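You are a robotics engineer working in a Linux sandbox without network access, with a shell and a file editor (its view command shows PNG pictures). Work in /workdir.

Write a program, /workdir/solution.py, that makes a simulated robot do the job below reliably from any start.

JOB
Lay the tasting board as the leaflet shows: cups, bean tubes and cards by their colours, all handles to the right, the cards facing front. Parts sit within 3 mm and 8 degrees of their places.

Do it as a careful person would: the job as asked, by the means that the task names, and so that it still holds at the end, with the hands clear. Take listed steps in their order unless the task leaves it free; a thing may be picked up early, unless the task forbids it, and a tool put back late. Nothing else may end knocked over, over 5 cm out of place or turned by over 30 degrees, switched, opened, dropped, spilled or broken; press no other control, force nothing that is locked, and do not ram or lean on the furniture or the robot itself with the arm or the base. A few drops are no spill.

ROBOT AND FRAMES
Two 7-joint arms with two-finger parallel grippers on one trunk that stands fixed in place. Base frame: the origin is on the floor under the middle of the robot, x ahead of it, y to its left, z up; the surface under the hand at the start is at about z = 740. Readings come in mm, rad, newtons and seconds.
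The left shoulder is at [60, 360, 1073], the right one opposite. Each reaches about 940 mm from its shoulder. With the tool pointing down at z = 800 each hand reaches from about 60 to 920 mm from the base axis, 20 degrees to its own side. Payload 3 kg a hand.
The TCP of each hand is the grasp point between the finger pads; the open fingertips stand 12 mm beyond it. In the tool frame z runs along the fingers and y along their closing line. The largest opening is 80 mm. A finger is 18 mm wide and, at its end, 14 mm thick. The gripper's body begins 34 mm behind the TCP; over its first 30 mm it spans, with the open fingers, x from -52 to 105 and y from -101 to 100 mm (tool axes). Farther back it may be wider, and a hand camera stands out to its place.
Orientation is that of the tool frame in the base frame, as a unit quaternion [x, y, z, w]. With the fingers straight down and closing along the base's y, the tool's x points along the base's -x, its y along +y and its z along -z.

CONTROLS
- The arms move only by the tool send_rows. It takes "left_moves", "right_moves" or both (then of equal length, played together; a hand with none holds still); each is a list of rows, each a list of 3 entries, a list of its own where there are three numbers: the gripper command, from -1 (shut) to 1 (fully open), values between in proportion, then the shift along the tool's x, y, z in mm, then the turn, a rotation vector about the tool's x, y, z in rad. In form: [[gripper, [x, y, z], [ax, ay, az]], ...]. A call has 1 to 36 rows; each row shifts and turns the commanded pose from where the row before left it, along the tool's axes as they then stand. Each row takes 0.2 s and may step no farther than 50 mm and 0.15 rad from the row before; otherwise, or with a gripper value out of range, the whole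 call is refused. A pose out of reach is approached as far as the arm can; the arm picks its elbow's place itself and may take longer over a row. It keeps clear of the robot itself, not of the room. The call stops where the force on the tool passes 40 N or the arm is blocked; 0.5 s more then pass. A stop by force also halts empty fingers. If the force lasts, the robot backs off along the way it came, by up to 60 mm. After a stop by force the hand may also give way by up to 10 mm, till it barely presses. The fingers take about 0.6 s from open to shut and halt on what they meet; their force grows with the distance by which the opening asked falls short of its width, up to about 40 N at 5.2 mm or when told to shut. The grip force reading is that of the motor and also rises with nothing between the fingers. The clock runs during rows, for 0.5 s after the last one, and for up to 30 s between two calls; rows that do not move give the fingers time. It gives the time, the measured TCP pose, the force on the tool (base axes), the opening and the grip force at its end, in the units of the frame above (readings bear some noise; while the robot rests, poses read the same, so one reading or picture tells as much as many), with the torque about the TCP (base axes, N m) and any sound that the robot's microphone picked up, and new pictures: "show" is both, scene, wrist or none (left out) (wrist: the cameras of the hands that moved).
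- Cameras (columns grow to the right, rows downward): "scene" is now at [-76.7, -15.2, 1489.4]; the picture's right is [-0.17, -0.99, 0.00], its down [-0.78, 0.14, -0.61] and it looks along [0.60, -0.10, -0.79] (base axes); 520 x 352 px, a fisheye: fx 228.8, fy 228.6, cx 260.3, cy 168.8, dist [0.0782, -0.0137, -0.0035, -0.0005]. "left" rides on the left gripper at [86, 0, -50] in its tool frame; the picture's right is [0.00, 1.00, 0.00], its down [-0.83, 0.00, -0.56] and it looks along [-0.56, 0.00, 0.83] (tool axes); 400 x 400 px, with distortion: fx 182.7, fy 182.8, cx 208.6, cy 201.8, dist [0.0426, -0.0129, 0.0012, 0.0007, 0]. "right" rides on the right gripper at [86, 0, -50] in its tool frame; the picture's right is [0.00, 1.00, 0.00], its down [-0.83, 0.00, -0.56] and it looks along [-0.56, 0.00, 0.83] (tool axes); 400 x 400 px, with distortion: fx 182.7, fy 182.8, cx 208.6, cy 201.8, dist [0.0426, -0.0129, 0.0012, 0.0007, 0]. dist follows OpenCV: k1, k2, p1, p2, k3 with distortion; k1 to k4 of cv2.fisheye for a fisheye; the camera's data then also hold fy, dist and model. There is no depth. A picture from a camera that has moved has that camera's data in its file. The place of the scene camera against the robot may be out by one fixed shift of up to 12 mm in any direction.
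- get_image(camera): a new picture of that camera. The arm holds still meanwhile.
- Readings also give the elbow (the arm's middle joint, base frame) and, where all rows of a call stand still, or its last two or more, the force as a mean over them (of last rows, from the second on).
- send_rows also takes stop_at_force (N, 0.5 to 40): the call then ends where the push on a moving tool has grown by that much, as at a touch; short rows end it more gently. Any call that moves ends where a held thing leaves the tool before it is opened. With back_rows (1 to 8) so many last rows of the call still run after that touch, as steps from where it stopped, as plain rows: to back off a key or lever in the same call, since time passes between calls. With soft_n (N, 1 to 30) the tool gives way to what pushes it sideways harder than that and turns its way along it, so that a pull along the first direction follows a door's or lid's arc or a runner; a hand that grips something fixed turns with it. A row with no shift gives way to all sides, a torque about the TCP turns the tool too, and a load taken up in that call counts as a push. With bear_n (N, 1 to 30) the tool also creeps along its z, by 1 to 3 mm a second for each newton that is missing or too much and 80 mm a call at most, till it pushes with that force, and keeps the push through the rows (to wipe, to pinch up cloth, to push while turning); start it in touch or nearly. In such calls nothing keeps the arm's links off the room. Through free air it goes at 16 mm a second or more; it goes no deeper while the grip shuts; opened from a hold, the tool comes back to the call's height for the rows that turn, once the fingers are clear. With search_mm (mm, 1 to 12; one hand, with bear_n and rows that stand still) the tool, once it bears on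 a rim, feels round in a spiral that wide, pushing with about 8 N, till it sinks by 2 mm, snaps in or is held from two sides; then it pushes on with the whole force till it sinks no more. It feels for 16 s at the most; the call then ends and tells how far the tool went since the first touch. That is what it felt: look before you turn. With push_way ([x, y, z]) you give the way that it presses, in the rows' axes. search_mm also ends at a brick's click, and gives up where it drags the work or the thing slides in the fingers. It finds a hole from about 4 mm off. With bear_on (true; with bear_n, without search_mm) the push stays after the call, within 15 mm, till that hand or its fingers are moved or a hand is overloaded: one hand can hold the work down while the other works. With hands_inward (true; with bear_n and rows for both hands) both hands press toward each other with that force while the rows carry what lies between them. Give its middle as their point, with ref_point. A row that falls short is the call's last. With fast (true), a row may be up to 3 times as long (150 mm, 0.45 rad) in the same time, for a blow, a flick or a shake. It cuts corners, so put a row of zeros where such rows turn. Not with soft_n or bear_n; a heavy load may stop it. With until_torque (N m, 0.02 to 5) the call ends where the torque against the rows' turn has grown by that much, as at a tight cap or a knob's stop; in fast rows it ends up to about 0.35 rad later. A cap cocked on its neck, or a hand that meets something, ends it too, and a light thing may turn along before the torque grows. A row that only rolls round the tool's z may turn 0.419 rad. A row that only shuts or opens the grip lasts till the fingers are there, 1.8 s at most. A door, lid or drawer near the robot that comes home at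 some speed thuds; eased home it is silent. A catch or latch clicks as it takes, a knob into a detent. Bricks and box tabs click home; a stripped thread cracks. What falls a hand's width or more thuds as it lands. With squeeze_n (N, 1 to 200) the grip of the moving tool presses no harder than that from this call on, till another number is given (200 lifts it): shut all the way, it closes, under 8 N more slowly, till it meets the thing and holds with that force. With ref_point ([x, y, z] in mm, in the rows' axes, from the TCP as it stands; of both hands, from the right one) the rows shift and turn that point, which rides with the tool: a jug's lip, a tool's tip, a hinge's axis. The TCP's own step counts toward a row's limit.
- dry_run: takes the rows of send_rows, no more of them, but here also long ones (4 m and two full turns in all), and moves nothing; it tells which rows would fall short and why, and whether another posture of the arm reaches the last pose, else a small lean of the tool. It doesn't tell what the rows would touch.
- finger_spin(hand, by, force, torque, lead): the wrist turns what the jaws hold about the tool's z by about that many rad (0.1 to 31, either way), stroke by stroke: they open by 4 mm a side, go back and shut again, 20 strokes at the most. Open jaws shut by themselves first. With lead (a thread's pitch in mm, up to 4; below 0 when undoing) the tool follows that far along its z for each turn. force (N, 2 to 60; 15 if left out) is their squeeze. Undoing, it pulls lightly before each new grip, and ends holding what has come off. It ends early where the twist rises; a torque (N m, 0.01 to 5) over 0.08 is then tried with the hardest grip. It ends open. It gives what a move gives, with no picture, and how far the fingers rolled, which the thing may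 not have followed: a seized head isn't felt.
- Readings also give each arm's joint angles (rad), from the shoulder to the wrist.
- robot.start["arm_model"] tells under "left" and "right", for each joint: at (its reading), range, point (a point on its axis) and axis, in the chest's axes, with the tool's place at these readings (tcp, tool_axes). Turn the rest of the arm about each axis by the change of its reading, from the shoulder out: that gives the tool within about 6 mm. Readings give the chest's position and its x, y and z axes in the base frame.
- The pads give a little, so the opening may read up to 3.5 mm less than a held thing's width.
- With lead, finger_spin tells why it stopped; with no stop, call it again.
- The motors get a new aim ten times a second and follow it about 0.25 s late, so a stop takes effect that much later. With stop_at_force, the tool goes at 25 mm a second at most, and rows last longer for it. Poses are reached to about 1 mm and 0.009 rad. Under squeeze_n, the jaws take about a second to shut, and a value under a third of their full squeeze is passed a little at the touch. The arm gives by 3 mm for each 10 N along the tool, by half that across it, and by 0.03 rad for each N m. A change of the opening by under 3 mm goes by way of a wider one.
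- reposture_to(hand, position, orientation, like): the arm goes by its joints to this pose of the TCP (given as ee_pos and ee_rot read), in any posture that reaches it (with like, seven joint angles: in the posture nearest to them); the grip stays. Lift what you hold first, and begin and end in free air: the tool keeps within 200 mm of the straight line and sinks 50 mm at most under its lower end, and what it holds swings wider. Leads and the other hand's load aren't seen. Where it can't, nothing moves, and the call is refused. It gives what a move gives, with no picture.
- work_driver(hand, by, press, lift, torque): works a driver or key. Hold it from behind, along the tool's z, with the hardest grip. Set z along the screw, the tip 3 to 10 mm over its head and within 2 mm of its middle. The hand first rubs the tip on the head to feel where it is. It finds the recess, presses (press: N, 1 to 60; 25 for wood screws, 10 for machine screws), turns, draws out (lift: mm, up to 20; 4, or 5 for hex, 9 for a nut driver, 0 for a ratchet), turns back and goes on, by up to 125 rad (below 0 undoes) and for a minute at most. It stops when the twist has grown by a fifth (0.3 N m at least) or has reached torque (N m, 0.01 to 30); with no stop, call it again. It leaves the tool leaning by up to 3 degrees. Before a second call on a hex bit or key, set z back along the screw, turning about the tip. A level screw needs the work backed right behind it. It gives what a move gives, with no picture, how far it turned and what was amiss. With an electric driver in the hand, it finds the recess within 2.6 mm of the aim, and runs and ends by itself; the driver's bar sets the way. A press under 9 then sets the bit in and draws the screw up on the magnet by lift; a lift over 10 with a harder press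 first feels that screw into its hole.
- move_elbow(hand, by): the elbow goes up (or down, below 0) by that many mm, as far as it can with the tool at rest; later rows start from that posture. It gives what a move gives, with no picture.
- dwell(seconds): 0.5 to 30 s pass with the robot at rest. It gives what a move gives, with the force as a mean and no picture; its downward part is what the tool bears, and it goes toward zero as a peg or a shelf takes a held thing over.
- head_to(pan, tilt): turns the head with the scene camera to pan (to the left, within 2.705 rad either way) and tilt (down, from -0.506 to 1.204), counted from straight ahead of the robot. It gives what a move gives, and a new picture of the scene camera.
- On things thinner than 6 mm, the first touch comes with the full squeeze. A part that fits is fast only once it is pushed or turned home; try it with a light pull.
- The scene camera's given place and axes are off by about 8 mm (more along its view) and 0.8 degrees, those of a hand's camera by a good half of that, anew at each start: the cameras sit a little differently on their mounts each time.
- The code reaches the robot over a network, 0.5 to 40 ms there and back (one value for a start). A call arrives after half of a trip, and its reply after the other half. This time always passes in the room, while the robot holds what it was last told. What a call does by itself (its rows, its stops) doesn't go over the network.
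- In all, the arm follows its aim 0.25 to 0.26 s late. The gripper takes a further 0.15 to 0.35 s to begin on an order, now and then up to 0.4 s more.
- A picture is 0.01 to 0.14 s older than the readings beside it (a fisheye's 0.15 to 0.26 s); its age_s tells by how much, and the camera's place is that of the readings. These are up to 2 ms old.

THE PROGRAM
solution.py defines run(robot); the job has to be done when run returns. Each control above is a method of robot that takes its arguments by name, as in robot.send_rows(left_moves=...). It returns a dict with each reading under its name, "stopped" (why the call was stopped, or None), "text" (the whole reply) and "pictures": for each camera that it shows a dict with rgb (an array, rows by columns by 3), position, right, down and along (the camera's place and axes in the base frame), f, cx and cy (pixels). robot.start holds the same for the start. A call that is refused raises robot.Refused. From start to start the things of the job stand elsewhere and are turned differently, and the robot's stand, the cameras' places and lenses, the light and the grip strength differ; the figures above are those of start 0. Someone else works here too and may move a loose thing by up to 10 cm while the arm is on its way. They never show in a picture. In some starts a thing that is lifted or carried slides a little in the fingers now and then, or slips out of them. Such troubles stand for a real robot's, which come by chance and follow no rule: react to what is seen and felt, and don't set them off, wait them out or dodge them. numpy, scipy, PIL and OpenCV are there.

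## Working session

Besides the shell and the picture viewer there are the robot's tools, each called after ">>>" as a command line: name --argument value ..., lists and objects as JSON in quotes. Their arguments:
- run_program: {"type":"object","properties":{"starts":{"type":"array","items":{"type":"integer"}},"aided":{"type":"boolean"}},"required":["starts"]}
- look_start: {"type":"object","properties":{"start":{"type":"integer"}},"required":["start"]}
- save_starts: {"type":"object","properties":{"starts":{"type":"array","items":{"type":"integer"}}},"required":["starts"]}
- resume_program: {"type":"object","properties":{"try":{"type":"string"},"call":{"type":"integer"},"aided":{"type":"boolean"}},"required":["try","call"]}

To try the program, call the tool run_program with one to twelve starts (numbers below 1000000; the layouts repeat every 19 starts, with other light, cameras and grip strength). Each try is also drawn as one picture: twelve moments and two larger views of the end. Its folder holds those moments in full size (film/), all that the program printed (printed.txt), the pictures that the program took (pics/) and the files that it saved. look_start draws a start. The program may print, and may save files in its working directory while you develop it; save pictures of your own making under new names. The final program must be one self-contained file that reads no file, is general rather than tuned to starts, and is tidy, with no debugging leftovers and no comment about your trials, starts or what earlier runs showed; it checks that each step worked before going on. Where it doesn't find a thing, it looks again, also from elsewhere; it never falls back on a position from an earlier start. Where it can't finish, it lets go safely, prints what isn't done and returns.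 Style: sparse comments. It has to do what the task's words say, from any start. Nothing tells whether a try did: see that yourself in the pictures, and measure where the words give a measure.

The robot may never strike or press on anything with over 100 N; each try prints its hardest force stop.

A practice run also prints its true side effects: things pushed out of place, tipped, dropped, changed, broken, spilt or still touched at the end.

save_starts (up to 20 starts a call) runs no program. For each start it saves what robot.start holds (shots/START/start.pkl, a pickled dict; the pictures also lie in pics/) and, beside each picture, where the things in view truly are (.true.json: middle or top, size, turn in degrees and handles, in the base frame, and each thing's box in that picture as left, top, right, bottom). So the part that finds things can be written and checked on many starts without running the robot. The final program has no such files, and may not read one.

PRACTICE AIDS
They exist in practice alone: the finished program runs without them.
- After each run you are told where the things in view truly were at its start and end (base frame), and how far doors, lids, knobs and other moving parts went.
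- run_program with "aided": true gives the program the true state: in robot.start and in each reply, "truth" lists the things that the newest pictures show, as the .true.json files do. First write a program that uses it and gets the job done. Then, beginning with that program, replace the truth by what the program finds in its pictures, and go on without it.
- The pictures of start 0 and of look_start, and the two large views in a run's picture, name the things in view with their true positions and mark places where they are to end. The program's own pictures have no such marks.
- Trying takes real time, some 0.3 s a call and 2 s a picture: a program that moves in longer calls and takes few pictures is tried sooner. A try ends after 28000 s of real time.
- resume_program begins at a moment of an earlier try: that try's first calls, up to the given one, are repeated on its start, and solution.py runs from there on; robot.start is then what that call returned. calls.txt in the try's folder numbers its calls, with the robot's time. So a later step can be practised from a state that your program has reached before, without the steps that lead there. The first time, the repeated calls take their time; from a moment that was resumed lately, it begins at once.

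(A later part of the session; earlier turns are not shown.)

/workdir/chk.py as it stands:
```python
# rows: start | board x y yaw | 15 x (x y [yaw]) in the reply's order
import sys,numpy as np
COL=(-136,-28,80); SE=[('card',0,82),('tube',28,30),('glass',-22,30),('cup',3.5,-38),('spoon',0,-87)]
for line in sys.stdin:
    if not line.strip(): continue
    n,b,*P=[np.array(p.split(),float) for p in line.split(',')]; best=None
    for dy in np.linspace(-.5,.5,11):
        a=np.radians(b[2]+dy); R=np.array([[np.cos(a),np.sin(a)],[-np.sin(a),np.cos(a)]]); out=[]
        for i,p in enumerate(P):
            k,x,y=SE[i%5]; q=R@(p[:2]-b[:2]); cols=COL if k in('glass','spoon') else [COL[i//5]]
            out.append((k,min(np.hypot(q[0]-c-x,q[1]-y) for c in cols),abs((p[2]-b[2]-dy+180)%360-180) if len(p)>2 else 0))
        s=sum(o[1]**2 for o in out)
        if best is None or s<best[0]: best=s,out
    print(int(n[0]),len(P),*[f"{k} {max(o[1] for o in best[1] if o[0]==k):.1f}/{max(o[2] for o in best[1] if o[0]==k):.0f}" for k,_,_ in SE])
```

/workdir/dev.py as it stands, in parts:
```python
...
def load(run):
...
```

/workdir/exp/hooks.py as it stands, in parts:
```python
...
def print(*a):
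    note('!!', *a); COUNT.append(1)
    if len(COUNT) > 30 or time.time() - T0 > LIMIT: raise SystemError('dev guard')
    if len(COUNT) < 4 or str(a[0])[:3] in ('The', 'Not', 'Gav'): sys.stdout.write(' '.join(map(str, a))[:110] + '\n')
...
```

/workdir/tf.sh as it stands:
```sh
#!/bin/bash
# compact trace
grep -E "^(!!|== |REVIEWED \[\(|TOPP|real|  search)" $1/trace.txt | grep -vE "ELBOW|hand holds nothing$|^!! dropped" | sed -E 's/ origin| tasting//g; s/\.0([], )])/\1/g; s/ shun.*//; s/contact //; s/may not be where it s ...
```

>>> run_program --starts '[127,117,115,116]' --aided true

```text
start 127: the program ran to its end; ended at 2711 s after 1864 calls; force stops 0; side effects: none; picture: runs/052_start127/film.png
truly, at the start (base frame, mm): tasting board middle [530.0, 118.0, 752.0], turned 98.0 degrees; red origin card middle [475.0, -164.0, 779.0], turned -93.0 degrees; red bean tube middle [581.0, -248.0, 791.0], turned -93.0 degrees; small water glass middle [334.0, 236.0, 776.0], turned -109.0 degrees; red tasting cup middle [560.0, 494.0, 774.0], turned -70.0 degrees; tasting spoon middle [356.0, -297.0, 759.0], turned -3.0 degrees; green origin card middle [595.0, -170.0, 779.0], turned -93.0 degrees; green bean tube middle [371.0, -239.0, 791.0], turned -93.0 degrees; small water glass middle [719.0, 493.0, 776.0], turned -139.0 degrees; green tasting cup middle [371.0, 493.0, 774.0], turned -105.0 degrees; tasting spoon middle [473.0, -302.0, 759.0], turned -3.0 degrees; blue origin card middle [355.0, -159.0, 779.0], turned -93.0 degrees; blue bean tube middle [476.0, -243.0, 791.0], turned -93.0 degrees; small water glass middle [343.0, 76.0, 776.0], turned 118.0 degrees; blue tasting cup middle [470.0, 495.0, 774.0], turned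 -55.0 degrees; tasting spoon middle [591.0, -308.0, 759.0], turned -3.0 degrees
truly, at the end (base frame, mm): tasting board middle [530.0, 118.0, 752.0], turned 98.0 degrees; red origin card middle [465.0, -28.0, 781.0], turned 98.0 degrees; red bean tube middle [515.0, 6.0, 789.0], turned 161.0 degrees; small water glass middle [507.0, 64.0, 790.0], turned -116.0 degrees; red tasting cup middle [586.0, -9.0, 780.0], turned 97.0 degrees; tasting spoon middle [606.0, 210.0, 764.0], turned 98.0 degrees; green origin card middle [455.0, 79.0, 781.0], turned 98.0 degrees; green bean tube middle [500.0, 115.0, 789.0], turned -70.0 degrees; small water glass middle [492.0, 172.0, 790.0], turned -176.0 degrees; green tasting cup middle [571.0, 98.0, 780.0], turned 98.0 degrees; tasting spoon middle [635.0, -5.0, 764.0], turned 98.0 degrees; blue origin card middle [440.0, 186.0, 781.0], turned 98.0 degrees; blue bean tube middle [486.0, 222.0, 789.0], turned -55.0 degrees; small water glass middle [521.0, -43.0, 790.0], turned 126.0 degrees; blue tasting cup middle [557.0, 205.0, 780.0], turned 98.0 degrees; tasting spoon middle [620.0, 103.0, 764.0], turned 98.0 degrees
the blue card may not be where it should be
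the right hand holds nothing
dropped
The board is laid.

start 117: the program ran to its end; ended at 1829 s after 1227 calls; force stops 0; side effects: none; picture: runs/052_start117/film.png
truly, at the start (base frame, mm): tasting board middle [591.0, 111.0, 752.0], turned -92.0 degrees; red origin card middle [576.0, -171.0, 779.0], turned -87.0 degrees; red bean tube middle [690.0, -243.0, 791.0], turned -87.0 degrees; small water glass middle [429.0, 253.0, 776.0], turned 164.0 degrees; red tasting cup middle [661.0, 494.0, 774.0], turned -69.0 degrees; tasting spoon middle [471.0, -315.0, 759.0], turned 3.0 degrees; green origin card middle [695.0, -164.0, 779.0], turned -87.0 degrees; green bean tube middle [480.0, -256.0, 791.0], turned -87.0 degrees; small water glass middle [695.0, 376.0, 784.0], turned 64.0 degrees; green tasting cup middle [472.0, 489.0, 774.0], turned -104.0 degrees; tasting spoon middle [589.0, -308.0, 759.0], turned 3.0 degrees; blue origin card middle [456.0, -178.0, 779.0], turned -87.0 degrees; blue bean tube middle [585.0, -249.0, 791.0], turned -87.0 degrees; small water glass middle [438.0, 382.0, 784.0], turned 109.0 degrees; blue tasting cup middle [572.0, 492.0, 774.0], turned -54.0 degrees; tasting spoon middle [707.0, -301.0, 759.0], turned 3.0 degrees
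truly, at the end (base frame, mm): tasting board middle [591.0, 111.0, 752.0], turned -92.0 degrees; red origin card middle [677.0, 243.0, 781.0], turned -92.0 degrees; red bean tube middle [626.0, 217.0, 789.0], turned -59.0 degrees; small water glass middle [623.0, 159.0, 790.0], turned 162.0 degrees; red tasting cup middle [559.0, 245.0, 780.0], turned -93.0 degrees; tasting spoon middle [511.0, 252.0, 764.0], turned -93.0 degrees; green origin card middle [674.0, 135.0, 781.0], turned -92.0 degrees; green bean tube middle [621.0, 109.0, 789.0], turned -59.0 degrees; small water glass middle [628.0, 266.0, 790.0], turned 55.0 degrees; green tasting cup middle [555.0, 138.0, 780.0], turned -93.0 degrees; tasting spoon middle [502.0, 35.0, 764.0], turned -93.0 degrees; blue origin card middle [670.0, 26.0, 781.0], turned -92.0 degrees; blue bean tube middle [616.0, 1.0, 789.0], turned -59.0 degrees; small water glass middle [619.0, 52.0, 790.0], turned 77.0 degrees; blue tasting cup middle [550.0, 30.0, 780.0], turned -93.0 degrees; tasting spoon middle [506.0, 143.0, 764.0], turned -92.0 degrees
the green card may not be where it should be
the left hand holds nothing
dropped
The board is laid.

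start 115: the program ran to its end; ended at 1573 s after 1088 calls; force stops 0; side effects: none; picture: runs/052_start115/film.png
truly, at the start (base frame, mm): tasting board middle [556.0, 25.0, 752.0], turned -91.0 degrees; red origin card middle [527.0, -260.0, 779.0], turned -89.0 degrees; red bean tube middle [638.0, -338.0, 791.0], turned -89.0 degrees; small water glass middle [388.0, 31.0, 776.0], turned -65.0 degrees; red tasting cup middle [610.0, 394.0, 774.0], turned -70.0 degrees; tasting spoon middle [415.0, -399.0, 759.0], turned 1.0 degrees; green origin card middle [647.0, -259.0, 779.0], turned -89.0 degrees; green bean tube middle [428.0, -340.0, 791.0], turned -89.0 degrees; small water glass middle [709.0, 267.0, 784.0], turned 77.0 degrees; green tasting cup middle [421.0, 394.0, 774.0], turned -105.0 degrees; tasting spoon middle [533.0, -398.0, 759.0], turned 1.0 degrees; blue origin card middle [407.0, -261.0, 779.0], turned -89.0 degrees; blue bean tube middle [533.0, -339.0, 791.0], turned -89.0 degrees; small water glass middle [508.0, 517.0, 776.0], turned -62.0 degrees; blue tasting cup middle [520.0, 395.0, 774.0], turned -55.0 degrees; tasting spoon middle [651.0, -396.0, 759.0], turned 1.0 degrees
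truly, at the end (base frame, mm): tasting board middle [556.0, 25.0, 752.0], turned -91.0 degrees; red origin card middle [639.0, 159.0, 781.0], turned -91.0 degrees; red bean tube middle [588.0, 133.0, 789.0], turned -65.0 degrees; small water glass middle [586.0, 75.0, 790.0], turned -51.0 degrees; red tasting cup middle [520.0, 159.0, 780.0], turned -91.0 degrees; tasting spoon middle [471.0, 54.0, 764.0], turned -91.0 degrees; green origin card middle [638.0, 52.0, 781.0], turned -91.0 degrees; green bean tube middle [586.0, 25.0, 789.0], turned -61.0 degrees; small water glass middle [589.0, 183.0, 790.0], turned 61.0 degrees; green tasting cup middle [519.0, 50.0, 780.0], turned -91.0 degrees; tasting spoon middle [471.0, 162.0, 764.0], turned -90.0 degrees; blue origin card middle [636.0, -57.0, 781.0], turned -91.0 degrees; blue bean tube middle [584.0, -84.0, 789.0], turned -60.0 degrees; small water glass middle [585.0, -34.0, 790.0], turned -122.0 degrees; blue tasting cup middle [517.0, -57.0, 780.0], turned -91.0 degrees; tasting spoon middle [468.0, -54.0, 764.0], turned -91.0 degrees
the green card may not be where it should be
the right hand holds nothing
dropped
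The board is laid.

start 116: the program ran to its end; ended at 1949 s after 1347 calls; force stops 0; side effects: none; picture: runs/052_start116/film.png
truly, at the start (base frame, mm): tasting board middle [469.0, -44.0, 752.0], turned -91.0 degrees; red origin card middle [482.0, -323.0, 779.0], turned -86.0 degrees; red bean tube middle [597.0, -395.0, 791.0], turned -86.0 degrees; small water glass middle [335.0, 265.0, 784.0], turned 37.0 degrees; red tasting cup middle [550.0, 365.0, 774.0], turned -70.0 degrees; tasting spoon middle [378.0, -468.0, 759.0], turned 4.0 degrees; green origin card middle [602.0, -315.0, 779.0], turned -86.0 degrees; green bean tube middle [388.0, -408.0, 791.0], turned -86.0 degrees; small water glass middle [521.0, 273.0, 784.0], turned 177.0 degrees; green tasting cup middle [361.0, 365.0, 774.0], turned -105.0 degrees; tasting spoon middle [496.0, -460.0, 759.0], turned 4.0 degrees; blue origin card middle [363.0, -330.0, 779.0], turned -86.0 degrees; blue bean tube middle [492.0, -401.0, 791.0], turned -86.0 degrees; small water glass middle [316.0, 94.0, 776.0], turned -80.0 degrees; blue tasting cup middle [460.0, 366.0, 774.0], turned -55.0 degrees; tasting spoon middle [614.0, -453.0, 759.0], turned 4.0 degrees
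truly, at the end (base frame, mm): tasting board middle [469.0, -43.0, 752.0], turned -91.0 degrees; red origin card middle [553.0, 91.0, 781.0], turned -91.0 degrees; red bean tube middle [502.0, 64.0, 789.0], turned -31.0 degrees; small water glass middle [497.0, -102.0, 790.0], turned -24.0 degrees; red tasting cup middle [434.0, 91.0, 780.0], turned -91.0 degrees; tasting spoon middle [385.0, 94.0, 764.0], turned -91.0 degrees; green origin card middle [554.0, -18.0, 781.0], turned -91.0 degrees; green bean tube middle [499.0, -44.0, 789.0], turned -43.0 degrees; small water glass middle [503.0, 114.0, 790.0], turned 161.0 degrees; green tasting cup middle [431.0, -17.0, 780.0], turned -91.0 degrees; tasting spoon middle [383.0, -13.0, 764.0], turned -91.0 degrees; blue origin card middle [550.0, -125.0, 781.0], turned -91.0 degrees; blue bean tube middle [498.0, -151.0, 789.0], turned -57.0 degrees; small water glass middle [500.0, 6.0, 790.0], turned -81.0 degrees; blue tasting cup middle [431.0, -125.0, 780.0], turned -85.0 degrees; tasting spoon middle [381.0, -121.0, 764.0], turned -92.0 degrees
the right hand holds nothing
the right arm stopped: stopped in row 24 (right hand): the held thing left the tool; the commanded pose is now
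the blue card may not be where it should be
The board is laid.
```

```bash
cd /workdir; python chk.py <<'E'
127,530 118 98,465 -28 98,515 6,507 64,586 -9 97,606 210 98,455 79 98,500 115,492 172,571 98 98,635 -5 98,440 186 98,486 222,521 -43,557 205 98,620 103 98
117,591 111 -92,677 243 -92,626 217,623 159,559 245 -93,511 252 -93,674 135 -92,621 109,628 266,555 138 -93,502 35 -93,670 26 -92,616 1,619 52,550 30 -93,506 143 -92
115,556 25 -91,639 159 -91,588 133,586 75,520 159 -91,471 54 -91,638 52 -91,586 25,589 183,519 50 -91,471 162 -90,636 -57 -91,584 -84,585 -34,517 -57 -91,468 -54 -91
116,469 -43 -91,553 91 -91,502 64,497 -102,434 91 -91,385 94 -91,554 -18 -91,499 -44,503 114,431 -17 -91,383 -13 -91,550 -125 -91,498 -151,500 6,431 -125 -85,381 -121 -92
E
python - <<'E'
import pickle,glob,numpy as np
for f in sorted(glob.glob('runs/052*/elb.pkl')):
    E=pickle.load(open(f,'rb')); o=[]
    for h in('left','right'):
        R=[x for x in E if x[1]==h]
        if R: o+=[h[0],'q1',round(min(x[9][0] for x in R),1),round(max(x[9][0] for x in R),1),'out',int(max(abs(x[7][1]) for x in R)),np.round(max(R,key=lambda x:abs(x[7][1]))[9][:2],1)]
    print(f[5:-8],int(f[:-8].split('start')[1])%19,*o)
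E
./tf.sh runs/052_start127 110 | tail -n +13; rm -rf runs/05[12]*/pics
```

```text
127 15 card 2.6/0 tube 1.1/0 glass 0.8/0 cup 1.1/1 spoon 1.2/0
117 15 card 1.9/0 tube 0.8/0 glass 1.5/0 cup 1.2/0 spoon 1.7/0
115 15 card 1.3/0 tube 0.6/0 glass 0.9/0 cup 0.9/0 spoon 1.6/1
116 15 card 2.7/0 tube 1.4/0 glass 0.9/0 cup 1.9/6 spoon 0.8/1
052_start115 1 l q1 -0.6 0.5 out 488 [-0.6  0.6] r q1 -0.4 1.4 out 496 [ 0.8 -0.8]
052_start116 2 l q1 -0.3 1.1 out 459 [ 0.5 -0.8] r q1 -0.5 1.5 out 495 [ 1.  -0.6]
052_start117 3 l q1 -0.5 0.6 out 473 [-0.5  0.6] r q1 -0.3 1.2 out 512 [ 0.8 -0.8]
052_start127 13 l q1 -1.1 0.8 out 521 [-0.8  0.9] r q1 -0.4 1.0 out 430 [ 0.4 -0.8]
== plan 119 red card right [0, 0, 56] tilt 1 0 cost 1.7 seat [466.3, -27, 749.4] 0
== plan 141 green card right [0, 0, 56] tilt 0.3 0 cost 2.4 seat [451.8, 80, 749.4] 0
== plan 173 blue card left [0, 0, 56] tilt 14.2 15 cost 2.8 seat [437.3, 187, 749.4] 0
!! the blue card ?
== plan 220 blue card left [0, 0, 56] tilt 4.9 0 cost 0 seat [437.3, 187, 749.4] 0
== plan 262 red tube right [0, 0, 64] tilt 0 0 cost 0.9 seat [514.1, 7.7, 745.4] 0
!!DROP red tube 68 [523.5, -24.5, 800.7]
  search red tube [(82, 614, -81, 758, 90)] 4 s
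  search red tube [(80, 613, -78, 758, 90)] 6 s
== DIG red tube []
== plan 398 red tube right [0, 0, 64] tilt 2 2 cost 1.6 HALT [737.6, -173, 749.7] 90
!! something is in the way at the red tube
== plan 423 red tube right [0, 0, 46] tilt 2 2 cost 2 HALT [737.9, -174.1, 749.7] 90
!! something is in the way at the red tube
== plan 445 red tube right [0, 0, 64] tilt 2 2 cost 7.6 HALT [737.9, -174.2, 749.7] 90
!! something is in the way at the red tube
== plan 468 red tube right [0, 0, 46] tilt 2 2 cost 8 HALT [737.8, -173.9, 749.7] 90
!! something is in the way at the red tube
== plan 490 red tube right [0, 0, 64] tilt 2 2 cost 13.6 HALT [737.9, -174.5, 749.7] 90
!! something is in the way at the red tube
== plan 512 green tube right [0, 0, 64] tilt 15 15 cost 1.9 seat [499.6, 114.7, 745.4] 0
== plan 539 blue tube right [0, 0, 64] tilt 0 0 cost 2.3 seat [485.1, 221.7, 745.4] 0
== plan 562 red tube right [0, 0, 46] tilt 30 60 cost 21.4 seat [514.1, 7.7, 745.4] 0
!! something is in the way at the red tube
== plan 589 red tube left [0, 0, 73] tilt 30 60 cost 23.6 seat [514.1, 7.7, 745.4] 0
!! something is in the way at the red tube
== plan 625 red tube right [0, 0, 46] tilt 30 60 cost 27.4 seat [514.1, 7.7, 745.4] 0
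!! something is in the way at the red tube
== plan 655 red tube left [0, 0, 73] tilt 30 60 cost 29.7 seat [514.1, 7.7, 745.4] 0
!! something is in the way at the red tube
== plan 692 red tube right [0, 0, 46] tilt 30 60 cost 33.4 seat [514.1, 7.7, 745.4] 0
!! something is in the way at the red tube
== plan 719 red tube left [0, 0, 73] tilt 30 60 cost 35.6 seat [514.1, 7.7, 745.4] 0
!! something is in the way at the red tube
== plan 757 red tube right [0, 0, 46] tilt 30 60 cost 39.4 seat [514.1, 7.7, 745.4] 0
!! the red tube does not go down
== plan 928 red tube right [0, 0, 64] tilt 22.5 60 cost 40 seat [513.9, 7.8, 745.4] 0
!! something is in the way at the red tube
== plan 950 red tube right [0, 0, 46] tilt 30 60 cost 38.9 HALT [696, -184, 739.4] 0
!! the red tube ?
== plan 986 red tube right [0, 0, 64] tilt 0 0 cost 0.9 seat [513.9, 7.8, 745.4] 0
!! the red tube ?
== plan 1030 glass left [0, 0, 56] tilt 0 0 cost 0.9 seat [520.6, -41.8, 753.4] 0
== plan 1053 glass left [0, 0, 56] tilt 15 15 cost 1.2 seat [506.2, 65.3, 753.4] 0
== plan 1081 glass left [0, 0, 56] tilt 0 0 cost 1.3 seat [491.8, 172.3, 753.4] 0
== plan 1106 dish left [0, 0, 29] tilt 15 15 cost 1.6 seat [545.1, 286.4, 753.4] 0
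== plan 1130 red cup left [0, 0, 41] tilt 15 15 cost 2.9 seat [585.8, -16.9, 753.4] 0
== plan 1159 green cup left [0, 0, 46] tilt 0 0 cost 2.9 seat [571.5, 90.2, 753.4] 0
== plan 1185 blue cup left [0, 0, 46] tilt 15 15 cost 2.5 seat [557.1, 197.2, 753.4] 0
== nudge spoon [590.7, -309.4, 755.4] [-19.4, -4.7, 0] -0.0
== plan 1248 spoon right [37, 0, 2.2] tilt 3 3 cost 4.8 seat [619.2, 102.6, 760.9] 0
== plan 1279 spoon left [32, 0, 2.2] tilt 0 6 cost 5 seat [604.9, 209.7, 760.9] 0
== nudge spoon [472.8, -303.5, 755.4] [-19.5, -4.4, 0] 0.0
== nudge spoon [490.2, -299.9, 755.4] [-19.4, -4.7, 0] 0.0
== nudge spoon [509.2, -296.8, 756.3] [-18.9, -4.6, 4.7] -0.0
== nudge spoon [526.5, -289.2, 747.4] [-19.7, -3.6, 0] -0.0
== plan 1424 red card right [0, 0, 56] tilt 0.1 0 cost 1 HALT [353.5, -158.1, 747.4] 0
== plan 1459 green card right [0, 0, 56] tilt 0.1 0 cost 1.6 HALT [474.9, -164.3, 747.4] 0
!! the green card ?
== plan 1548 blue card left [0, 0, 56] tilt 0.3 0 cost 2.3 HALT [593.1, -169.7, 747.4] 0
== plan 1593 red card right [0, 0, 56] tilt 0.4 0 cost 1 seat [466.1, -26.9, 749.4] 0
!! the red card ?
== plan 1632 green card right [0, 0, 56] tilt 1 0 cost 1.5 seat [451.7, 80.1, 749.4] 0
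!! the green card ?
== plan 1683 blue card right [0, 0, 56] tilt 0.8 0 cost 2.3 seat [437.4, 187.2, 749.4] 0
!! the blue card ?
== plan 1749 spoon right [37, 0, 2.2] tilt 0 2 cost 10.2 seat [633.7, -4.3, 760.9] 0
!! something is in the way at the spoon
== plan 1774 spoon right [4, 0, 2.2] tilt 0 0 cost 0.4 HALT [524, -384, 739.4] 0
== plan 1804 spoon right [37, 0, 2.2] tilt 0 2 cost 10.5 seat [633.7, -4.3, 760.9] 0
!! The board is laid.
real 3392 rss 326 361
```

```bash
cd /workdir && cat mk.sh && ./mk.sh && wc -l solution.py && awk 'length>124' solution.py | head && grep -n "truth\|open(\|hooks\|imwrite\|pickle" solution.py | head; cp -r src old/src_053; python -m pyflakes solution.py 2>&1 | head; df -h . | tail -1; cat chk.py
```

```text
#!/bin/bash
# mk.sh [extra files]: builds solution.py (and clean.py for the offline tools)
cd /workdir && cat src/*.py > clean.py && cat src/*.py "$@" > solution.py && python -c "import solution" && wc -l solution.py
1960 solution.py
1960 solution.py
python3.13: No module named pyflakes
/dev/vda        252G  2.9G   79G   4% /
# rows: start | board x y yaw | 15 x (x y [yaw]) in the reply's order
import sys,numpy as np
COL=(-136,-28,80); SE=[('card',0,82),('tube',28,30),('glass',-22,30),('cup',3.5,-38),('spoon',0,-87)]
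for line in sys.stdin:
    if not line.strip(): continue
    n,b,*P=[np.array(p.split(),float) for p in line.split(',')]; best=None
    for dy in np.linspace(-.5,.5,11):
        a=np.radians(b[2]+dy); R=np.array([[np.cos(a),np.sin(a)],[-np.sin(a),np.cos(a)]]); out=[]
        for i,p in enumerate(P):
            k,x,y=SE[i%5]; q=R@(p[:2]-b[:2]); cols=COL if k in('glass','spoon') else [COL[i//5]]
            out.append((k,min(np.hypot(q[0]-c-x,q[1]-y) for c in cols),abs((p[2]-b[2]-dy+180)%360-180) if len(p)>2 else 0))
        s=sum(o[1]**2 for o in out)
        if best is None or s<best[0]: best=s,out
    print(int(n[0]),len(P),*[f"{k} {max(o[1] for o in best[1] if o[0]==k):.1f}/{max(o[2] for o in best[1] if o[0]==k):.0f}" for k,_,_ in SE])
```

>>> run_program --starts '[130,131,132,133,134,135]'

```text
start 130: the program ran to its end; ended at 1105 s after 729 calls; force stops 0; side effects: none; picture: runs/053_start130/film.png
truly, at the start (base frame, mm): tasting board middle [560.0, 60.0, 752.0], turned -90.0 degrees; red origin card middle [517.0, -221.0, 779.0], turned -88.0 degrees; red bean tube middle [629.0, -297.0, 791.0], turned -88.0 degrees; small water glass middle [397.0, -37.0, 776.0], turned -150.0 degrees; red tasting cup middle [581.0, 456.0, 774.0], turned -69.0 degrees; tasting spoon middle [408.0, -362.0, 759.0], turned 2.0 degrees; green origin card middle [637.0, -218.0, 779.0], turned -88.0 degrees; green bean tube middle [419.0, -303.0, 791.0], turned -88.0 degrees; small water glass middle [376.0, 49.0, 776.0], turned 135.0 degrees; green tasting cup middle [380.0, 438.0, 774.0], turned -70.0 degrees; tasting spoon middle [526.0, -359.0, 759.0], turned 2.0 degrees; blue origin card middle [397.0, -225.0, 779.0], turned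 -88.0 degrees; blue bean tube middle [524.0, -300.0, 791.0], turned -88.0 degrees; small water glass middle [380.0, 246.0, 776.0], turned 148.0 degrees; blue tasting cup middle [491.0, 456.0, 774.0], turned -54.0 degrees; tasting spoon middle [644.0, -355.0, 759.0], turned 2.0 degrees
truly, at the end (base frame, mm): tasting board middle [560.0, 60.0, 752.0], turned -90.0 degrees; red origin card middle [642.0, 196.0, 781.0], turned -90.0 degrees; red bean tube middle [591.0, 167.0, 789.0], turned -43.0 degrees; small water glass middle [589.0, 2.0, 790.0], turned -174.0 degrees; red tasting cup middle [523.0, 193.0, 780.0], turned -90.0 degrees; tasting spoon middle [474.0, 88.0, 764.0], turned -89.0 degrees; green origin card middle [642.0, 88.0, 781.0], turned -90.0 degrees; green bean tube middle [591.0, 60.0, 789.0], turned -58.0 degrees; small water glass middle [589.0, 110.0, 790.0], turned 149.0 degrees; green tasting cup middle [522.0, 85.0, 780.0], turned -90.0 degrees; tasting spoon middle [473.0, 197.0, 764.0], turned -90.0 degrees; blue origin card middle [642.0, -21.0, 781.0], turned -90.0 degrees; blue bean tube middle [590.0, -49.0, 789.0], turned -58.0 degrees; small water glass middle [590.0, 217.0, 790.0], turned 163.0 degrees; blue tasting cup middle [522.0, -23.0, 780.0], turned -90.0 degrees; tasting spoon middle [475.0, -21.0, 764.0], turned -91.0 degrees
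the spoon may not be where it should be
the spoon may not be where it should be
The board is laid.

start 131: the program ran to its end; ended at 1064 s after 709 calls; force stops 0; side effects: none; picture: runs/053_start131/film.png
truly, at the start (base frame, mm): tasting board middle [616.0, -29.0, 752.0], turned -86.0 degrees; red origin card middle [586.0, -325.0, 779.0], turned -87.0 degrees; red bean tube middle [719.0, -414.0, 791.0], turned -71.0 degrees; small water glass middle [419.0, 156.0, 776.0], turned -84.0 degrees; red tasting cup middle [662.0, 370.0, 774.0], turned -66.0 degrees; tasting spoon middle [481.0, -468.0, 759.0], turned 3.0 degrees; green origin card middle [706.0, -319.0, 779.0], turned -87.0 degrees; green bean tube middle [491.0, -409.0, 791.0], turned -87.0 degrees; small water glass middle [560.0, 274.0, 784.0], turned -47.0 degrees; green tasting cup middle [456.0, 356.0, 774.0], turned -100.0 degrees; tasting spoon middle [599.0, -462.0, 759.0], turned 3.0 degrees; blue origin card middle [467.0, -331.0, 779.0], turned -87.0 degrees; blue bean tube middle [596.0, -403.0, 791.0], turned -87.0 degrees; small water glass middle [444.0, 81.0, 776.0], turned 72.0 degrees; blue tasting cup middle [554.0, 366.0, 774.0], turned -50.0 degrees; tasting spoon middle [716.0, -456.0, 759.0], turned 3.0 degrees
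truly, at the end (base frame, mm): tasting board middle [616.0, -29.0, 752.0], turned -86.0 degrees; red origin card middle [689.0, 113.0, 781.0], turned -86.0 degrees; red bean tube middle [638.0, 81.0, 789.0], turned -23.0 degrees; small water glass middle [650.0, -85.0, 790.0], turned -94.0 degrees; red tasting cup middle [569.0, 102.0, 780.0], turned -86.0 degrees; tasting spoon middle [527.0, -6.0, 764.0], turned -86.0 degrees; green origin card middle [696.0, 6.0, 781.0], turned -86.0 degrees; green bean tube middle [645.0, -27.0, 789.0], turned -53.0 degrees; small water glass middle [635.0, 130.0, 790.0], turned -58.0 degrees; green tasting cup middle [577.0, -6.0, 780.0], turned -86.0 degrees; tasting spoon middle [519.0, 101.0, 764.0], turned -86.0 degrees; blue origin card middle [703.0, -102.0, 781.0], turned -86.0 degrees; blue bean tube middle [652.0, -135.0, 789.0], turned -68.0 degrees; small water glass middle [643.0, 23.0, 790.0], turned 76.0 degrees; blue tasting cup middle [583.0, -114.0, 780.0], turned -85.0 degrees; tasting spoon middle [535.0, -114.0, 764.0], turned -86.0 degrees
the red card may not be where it should be
the glass may not be where it should be
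the dish may not be where it should be
The board is laid.

start 132: the program ran to its end; ended at 1523 s after 1017 calls; force stops 0; side effects: none; picture: runs/053_start132/film.png
truly, at the start (base frame, mm): tasting board middle [559.0, 51.0, 752.0], turned -87.0 degrees; red origin card middle [559.0, -218.0, 779.0], turned -90.0 degrees; red bean tube middle [668.0, -298.0, 791.0], turned -90.0 degrees; small water glass middle [381.0, 345.0, 784.0], turned 104.0 degrees; red tasting cup middle [610.0, 444.0, 774.0], turned -70.0 degrees; tasting spoon middle [445.0, -355.0, 759.0], turned 0.0 degrees; green origin card middle [679.0, -219.0, 779.0], turned -90.0 degrees; green bean tube middle [458.0, -296.0, 791.0], turned -90.0 degrees; small water glass middle [393.0, 235.0, 776.0], turned 98.0 degrees; green tasting cup middle [421.0, 444.0, 774.0], turned -105.0 degrees; tasting spoon middle [563.0, -356.0, 759.0], turned 0.0 degrees; blue origin card middle [439.0, -217.0, 779.0], turned -90.0 degrees; blue bean tube middle [563.0, -297.0, 791.0], turned -90.0 degrees; small water glass middle [555.0, 343.0, 784.0], turned -150.0 degrees; blue tasting cup middle [520.0, 445.0, 774.0], turned -55.0 degrees; tasting spoon middle [681.0, -357.0, 759.0], turned 0.0 degrees
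truly, at the end (base frame, mm): tasting board middle [559.0, 51.0, 752.0], turned -87.0 degrees; red origin card middle [634.0, 191.0, 781.0], turned -87.0 degrees; red bean tube middle [584.0, 161.0, 789.0], turned -58.0 degrees; small water glass middle [591.0, -6.0, 790.0], turned 62.0 degrees; red tasting cup middle [514.0, 182.0, 780.0], turned -87.0 degrees; tasting spoon middle [465.0, 182.0, 764.0], turned -87.0 degrees; green origin card middle [640.0, 83.0, 781.0], turned -88.0 degrees; green bean tube middle [589.0, 53.0, 789.0], turned -58.0 degrees; small water glass middle [587.0, 103.0, 790.0], turned 102.0 degrees; green tasting cup middle [519.0, 74.0, 780.0], turned -87.0 degrees; tasting spoon middle [476.0, -32.0, 764.0], turned -88.0 degrees; blue origin card middle [644.0, -25.0, 781.0], turned -86.0 degrees; blue bean tube middle [594.0, -55.0, 789.0], turned -73.0 degrees; small water glass middle [581.0, 210.0, 790.0], turned -162.0 degrees; blue tasting cup middle [525.0, -34.0, 780.0], turned -87.0 degrees; tasting spoon middle [471.0, 74.0, 764.0], turned -87.0 degrees
the glass may not be where it should be
the dish may not be where it should be
the red cup does not go down
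the right hand holds nothing
the right arm stopped: stopped in row 8 (right hand): the held thing left the tool; the commanded pose is now the measured one
the spoon may not be where it should be
the spoon may not be where it should be
the left hand holds nothing
the left arm stopped: stopped in row 6 (left hand): the held thing left the tool; the commanded pose is now the measured one
The board is laid.

start 133: the program ran to its end; ended at 914 s after 611 calls; force stops 0; side effects: none; picture: runs/053_start133/film.png
truly, at the start (base frame, mm): tasting board middle [592.0, -52.0, 752.0], turned -89.0 degrees; red origin card middle [590.0, -316.0, 779.0], turned -90.0 degrees; red bean tube middle [700.0, -395.0, 791.0], turned -90.0 degrees; small water glass middle [622.0, 220.0, 784.0], turned 174.0 degrees; red tasting cup middle [683.0, 354.0, 774.0], turned 35.0 degrees; tasting spoon middle [477.0, -454.0, 759.0], turned 0.0 degrees; green origin card middle [710.0, -316.0, 779.0], turned -90.0 degrees; green bean tube middle [490.0, -395.0, 791.0], turned -90.0 degrees; small water glass middle [698.0, 260.0, 784.0], turned -35.0 degrees; green tasting cup middle [471.0, 371.0, 774.0], turned -108.0 degrees; tasting spoon middle [595.0, -454.0, 759.0], turned 0.0 degrees; blue origin card middle [470.0, -316.0, 779.0], turned -90.0 degrees; blue bean tube middle [595.0, -395.0, 791.0], turned -90.0 degrees; small water glass middle [436.0, 152.0, 776.0], turned -162.0 degrees; blue tasting cup middle [570.0, 368.0, 774.0], turned -58.0 degrees; tasting spoon middle [713.0, -454.0, 759.0], turned 0.0 degrees
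truly, at the end (base frame, mm): tasting board middle [592.0, -52.0, 752.0], turned -89.0 degrees; red origin card middle [674.0, 86.0, 781.0], turned -89.0 degrees; red bean tube middle [620.0, 57.0, 789.0], turned -44.0 degrees; small water glass middle [620.0, 106.0, 790.0], turned 161.0 degrees; red tasting cup middle [552.0, 81.0, 780.0], turned -90.0 degrees; tasting spoon middle [503.0, 83.0, 764.0], turned -89.0 degrees; green origin card middle [673.0, -23.0, 781.0], turned -89.0 degrees; green bean tube middle [622.0, -52.0, 789.0], turned -59.0 degrees; small water glass middle [623.0, -110.0, 790.0], turned -65.0 degrees; green tasting cup middle [554.0, -27.0, 780.0], turned -89.0 degrees; tasting spoon middle [505.0, -25.0, 764.0], turned -89.0 degrees; blue origin card middle [675.0, -130.0, 781.0], turned -89.0 degrees; blue bean tube middle [623.0, -158.0, 789.0], turned -74.0 degrees; small water glass middle [621.0, -2.0, 790.0], turned -176.0 degrees; blue tasting cup middle [555.0, -135.0, 780.0], turned -89.0 degrees; tasting spoon middle [507.0, -132.0, 764.0], turned -89.0 degrees
the red card may not be where it should be
The board is laid.

start 134: the program ran to its end; ended at 1078 s after 747 calls; force stops 0; side effects: none; picture: runs/053_start134/film.png
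truly, at the start (base frame, mm): tasting board middle [556.0, 25.0, 752.0], turned -91.0 degrees; red origin card middle [527.0, -260.0, 779.0], turned -89.0 degrees; red bean tube middle [638.0, -338.0, 791.0], turned -89.0 degrees; small water glass middle [388.0, 31.0, 776.0], turned -65.0 degrees; red tasting cup middle [610.0, 394.0, 774.0], turned -70.0 degrees; tasting spoon middle [415.0, -399.0, 759.0], turned 1.0 degrees; green origin card middle [647.0, -259.0, 779.0], turned -89.0 degrees; green bean tube middle [428.0, -340.0, 791.0], turned -89.0 degrees; small water glass middle [709.0, 267.0, 784.0], turned 77.0 degrees; green tasting cup middle [421.0, 393.0, 774.0], turned -105.0 degrees; tasting spoon middle [533.0, -398.0, 759.0], turned 1.0 degrees; blue origin card middle [407.0, -261.0, 779.0], turned -89.0 degrees; blue bean tube middle [533.0, -339.0, 791.0], turned -89.0 degrees; small water glass middle [509.0, 517.0, 776.0], turned -62.0 degrees; blue tasting cup middle [520.0, 395.0, 774.0], turned -55.0 degrees; tasting spoon middle [651.0, -397.0, 759.0], turned 1.0 degrees
truly, at the end (base frame, mm): tasting board middle [556.0, 25.0, 752.0], turned -91.0 degrees; red origin card middle [639.0, 160.0, 781.0], turned -90.0 degrees; red bean tube middle [587.0, 131.0, 789.0], turned -45.0 degrees; small water glass middle [587.0, 74.0, 790.0], turned -51.0 degrees; red tasting cup middle [519.0, 158.0, 780.0], turned -91.0 degrees; tasting spoon middle [470.0, 54.0, 764.0], turned -91.0 degrees; green origin card middle [639.0, 52.0, 781.0], turned -91.0 degrees; green bean tube middle [586.0, 24.0, 789.0], turned -60.0 degrees; small water glass middle [587.0, 182.0, 790.0], turned 58.0 degrees; green tasting cup middle [517.0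, 50.0, 780.0], turned -94.0 degrees; tasting spoon middle [471.0, 162.0, 764.0], turned -91.0 degrees; blue origin card middle [636.0, -56.0, 781.0], turned -91.0 degrees; blue bean tube middle [585.0, -84.0, 789.0], turned -60.0 degrees; small water glass middle [585.0, -35.0, 790.0], turned -122.0 degrees; blue tasting cup middle [517.0, -58.0, 780.0], turned -91.0 degrees; tasting spoon middle [469.0, -54.0, 764.0], turned -91.0 degrees
the red card may not be where it should be
the red card may not be where it should be
The board is laid.

start 135: the program ran to its end; ended at 936 s after 615 calls; force stops 0; side effects: none; picture: runs/053_start135/film.png
truly, at the start (base frame, mm): tasting board middle [469.0, -44.0, 752.0], turned -91.0 degrees; red origin card middle [482.0, -323.0, 779.0], turned -86.0 degrees; red bean tube middle [597.0, -395.0, 791.0], turned -86.0 degrees; small water glass middle [335.0, 265.0, 784.0], turned 37.0 degrees; red tasting cup middle [551.0, 365.0, 774.0], turned -70.0 degrees; tasting spoon middle [378.0, -468.0, 759.0], turned 4.0 degrees; green origin card middle [602.0, -315.0, 779.0], turned -86.0 degrees; green bean tube middle [387.0, -408.0, 791.0], turned -86.0 degrees; small water glass middle [521.0, 272.0, 784.0], turned 177.0 degrees; green tasting cup middle [361.0, 365.0, 774.0], turned -105.0 degrees; tasting spoon middle [496.0, -460.0, 759.0], turned 4.0 degrees; blue origin card middle [362.0, -330.0, 779.0], turned -86.0 degrees; blue bean tube middle [492.0, -401.0, 791.0], turned -86.0 degrees; small water glass middle [316.0, 94.0, 776.0], turned -80.0 degrees; blue tasting cup middle [461.0, 366.0, 774.0], turned -55.0 degrees; tasting spoon middle [614.0, -453.0, 759.0],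 turned 4.0 degrees
truly, at the end (base frame, mm): tasting board middle [469.0, -44.0, 752.0], turned -91.0 degrees; red origin card middle [554.0, 91.0, 781.0], turned -91.0 degrees; red bean tube middle [502.0, 64.0, 789.0], turned -42.0 degrees; small water glass middle [498.0, -103.0, 790.0], turned -39.0 degrees; red tasting cup middle [434.0, 90.0, 780.0], turned -91.0 degrees; tasting spoon middle [385.0, 95.0, 764.0], turned -91.0 degrees; green origin card middle [551.0, -17.0, 781.0], turned -91.0 degrees; green bean tube middle [499.0, -43.0, 789.0], turned -42.0 degrees; small water glass middle [502.0, 113.0, 790.0], turned 160.0 degrees; green tasting cup middle [432.0, -18.0, 780.0], turned -91.0 degrees; tasting spoon middle [384.0, -14.0, 764.0], turned -92.0 degrees; blue origin card middle [549.0, -125.0, 781.0], turned -91.0 degrees; blue bean tube middle [497.0, -152.0, 789.0], turned -57.0 degrees; small water glass middle [501.0, 6.0, 790.0], turned -81.0 degrees; blue tasting cup middle [429.0, -126.0, 780.0], turned -91.0 degrees; tasting spoon middle [381.0, -121.0, 764.0], turned -91.0 degrees
The board is laid.
```

```bash
cd /workdir && export OMP_NUM_THREADS=1 && python chk.py <<'E'
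130,560 60 -90,642 196 -90,591 167,589 2,523 193 -90,474 88 -89,642 88 -90,591 60,589 110,522 85 -90,473 197 -90,642 -21 -90,590 -49,590 217,522 -23 -90,475 -21 -91
131,616 -29 -86,689 113 -86,638 81,650 -85,569 102 -86,527 -6 -86,696 6 -86,645 -27,635 130,577 -6 -86,519 101 -86,703 -102 -86,652 -135,643 23,583 -114 -85,535 -114 -86
132,559 51 -87,634 191 -87,584 161,591 -6,514 182 -87,465 182 -87,640 83 -88,589 53,587 103,519 74 -87,476 -32 -88,644 -25 -86,594 -55,581 210,525 -34 -87,471 74 -87
133,592 -52 -89,674 86 -89,620 57,620 106,552 81 -90,503 83 -89,673 -23 -89,622 -52,623 -110,554 -27 -89,505 -25 -89,675 -130 -89,623 -158,621 -2,555 -135 -89,507 -132 -89
134,556 25 -91,639 160 -90,587 131,587 74,519 158 -91,470 54 -91,639 52 -91,586 24,587 182,517 50 -94,471 162 -91,636 -56 -91,585 -84,585 -35,517 -58 -91,469 -54 -91
135,469 -44 -91,554 91 -91,502 64,498 -103,434 90 -91,385 95 -91,551 -17 -91,499 -43,502 113,432 -18 -91,384 -14 -92,549 -125 -91,497 -152,501 6,429 -126 -91,381 -121 -91
E
cat endm.py; python endm.py runs/053_start13*; for s in 130 131 132 134; do echo == $s; cat runs/053_start$s/printed.txt; done
```

```text
130 15 card 0.9/0 tube 1.2/0 glass 1.1/0 cup 0.9/0 spoon 2.4/1
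131 15 card 1.5/0 tube 1.3/0 glass 0.7/0 cup 1.4/1 spoon 1.0/0
132 15 card 0.8/1 tube 0.7/0 glass 1.0/0 cup 0.9/0 spoon 1.2/1
133 15 card 1.9/0 tube 1.7/0 glass 0.5/0 cup 1.0/1 spoon 1.5/0
134 15 card 1.0/1 tube 1.7/0 glass 1.7/0 cup 1.3/3 spoon 1.0/0
135 15 card 1.1/0 tube 1.7/0 glass 1.1/0 cup 0.8/0 spoon 1.3/1
# endm.py runs...: the last close views of each run, for the dish and the cards' labels
import sys,glob,numpy as np,cv2
rows=[]
for r in sys.argv[1:]:
    F=sorted([f for f in glob.glob(r+'/pics/*.png') if 'scene' not in f],key=lambda f:int(f.split('/')[-1].split('_')[0]))[-6:]
    ims=[cv2.imread(f) for f in F]; import json
    ys=[json.load(open(f[:-4]+'.json'))['position'] for f in F]; o=np.argsort([-p[1]-0.3*p[0] for p in ys])
    im=np.hstack([cv2.resize(ims[i][40:330,30:380],None,fx=1.1,fy=1.1,interpolation=cv2.INTER_CUBIC) for i in (o[1],o[-1])]); cv2.putText(im,r.split('start')[1],(4,20),0,.7,(255,255,0),2); rows.append(im)
if len(rows)%2: rows.append(rows[0]*0)
cv2.imwrite('v/m.png',np.vstack([np.hstack(rows[i:i+2]) for i in range(0,len(rows),2)]))
== 130
the spoon may not be where it should be
the spoon may not be where it should be
The board is laid.
== 131
the red card may not be where it should be
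the glass may not be where it should be
the dish may not be where it should be
The board is laid.
== 132
the glass may not be where it should be
the dish may not be where it should be
the red cup does not go down
the right hand holds nothing
the right arm stopped: stopped in row 8 (right hand): the held thing left the tool; the commanded pose is now the measured one
the spoon may not be where it should be
the spoon may not be where it should be
the left hand holds nothing
the left arm stopped: stopped in row 6 (left hand): the held thing left the tool; the commanded pose is now the measured one
The board is laid.
== 134
the red card may not be where it should be
the red card may not be where it should be
The board is laid.
```

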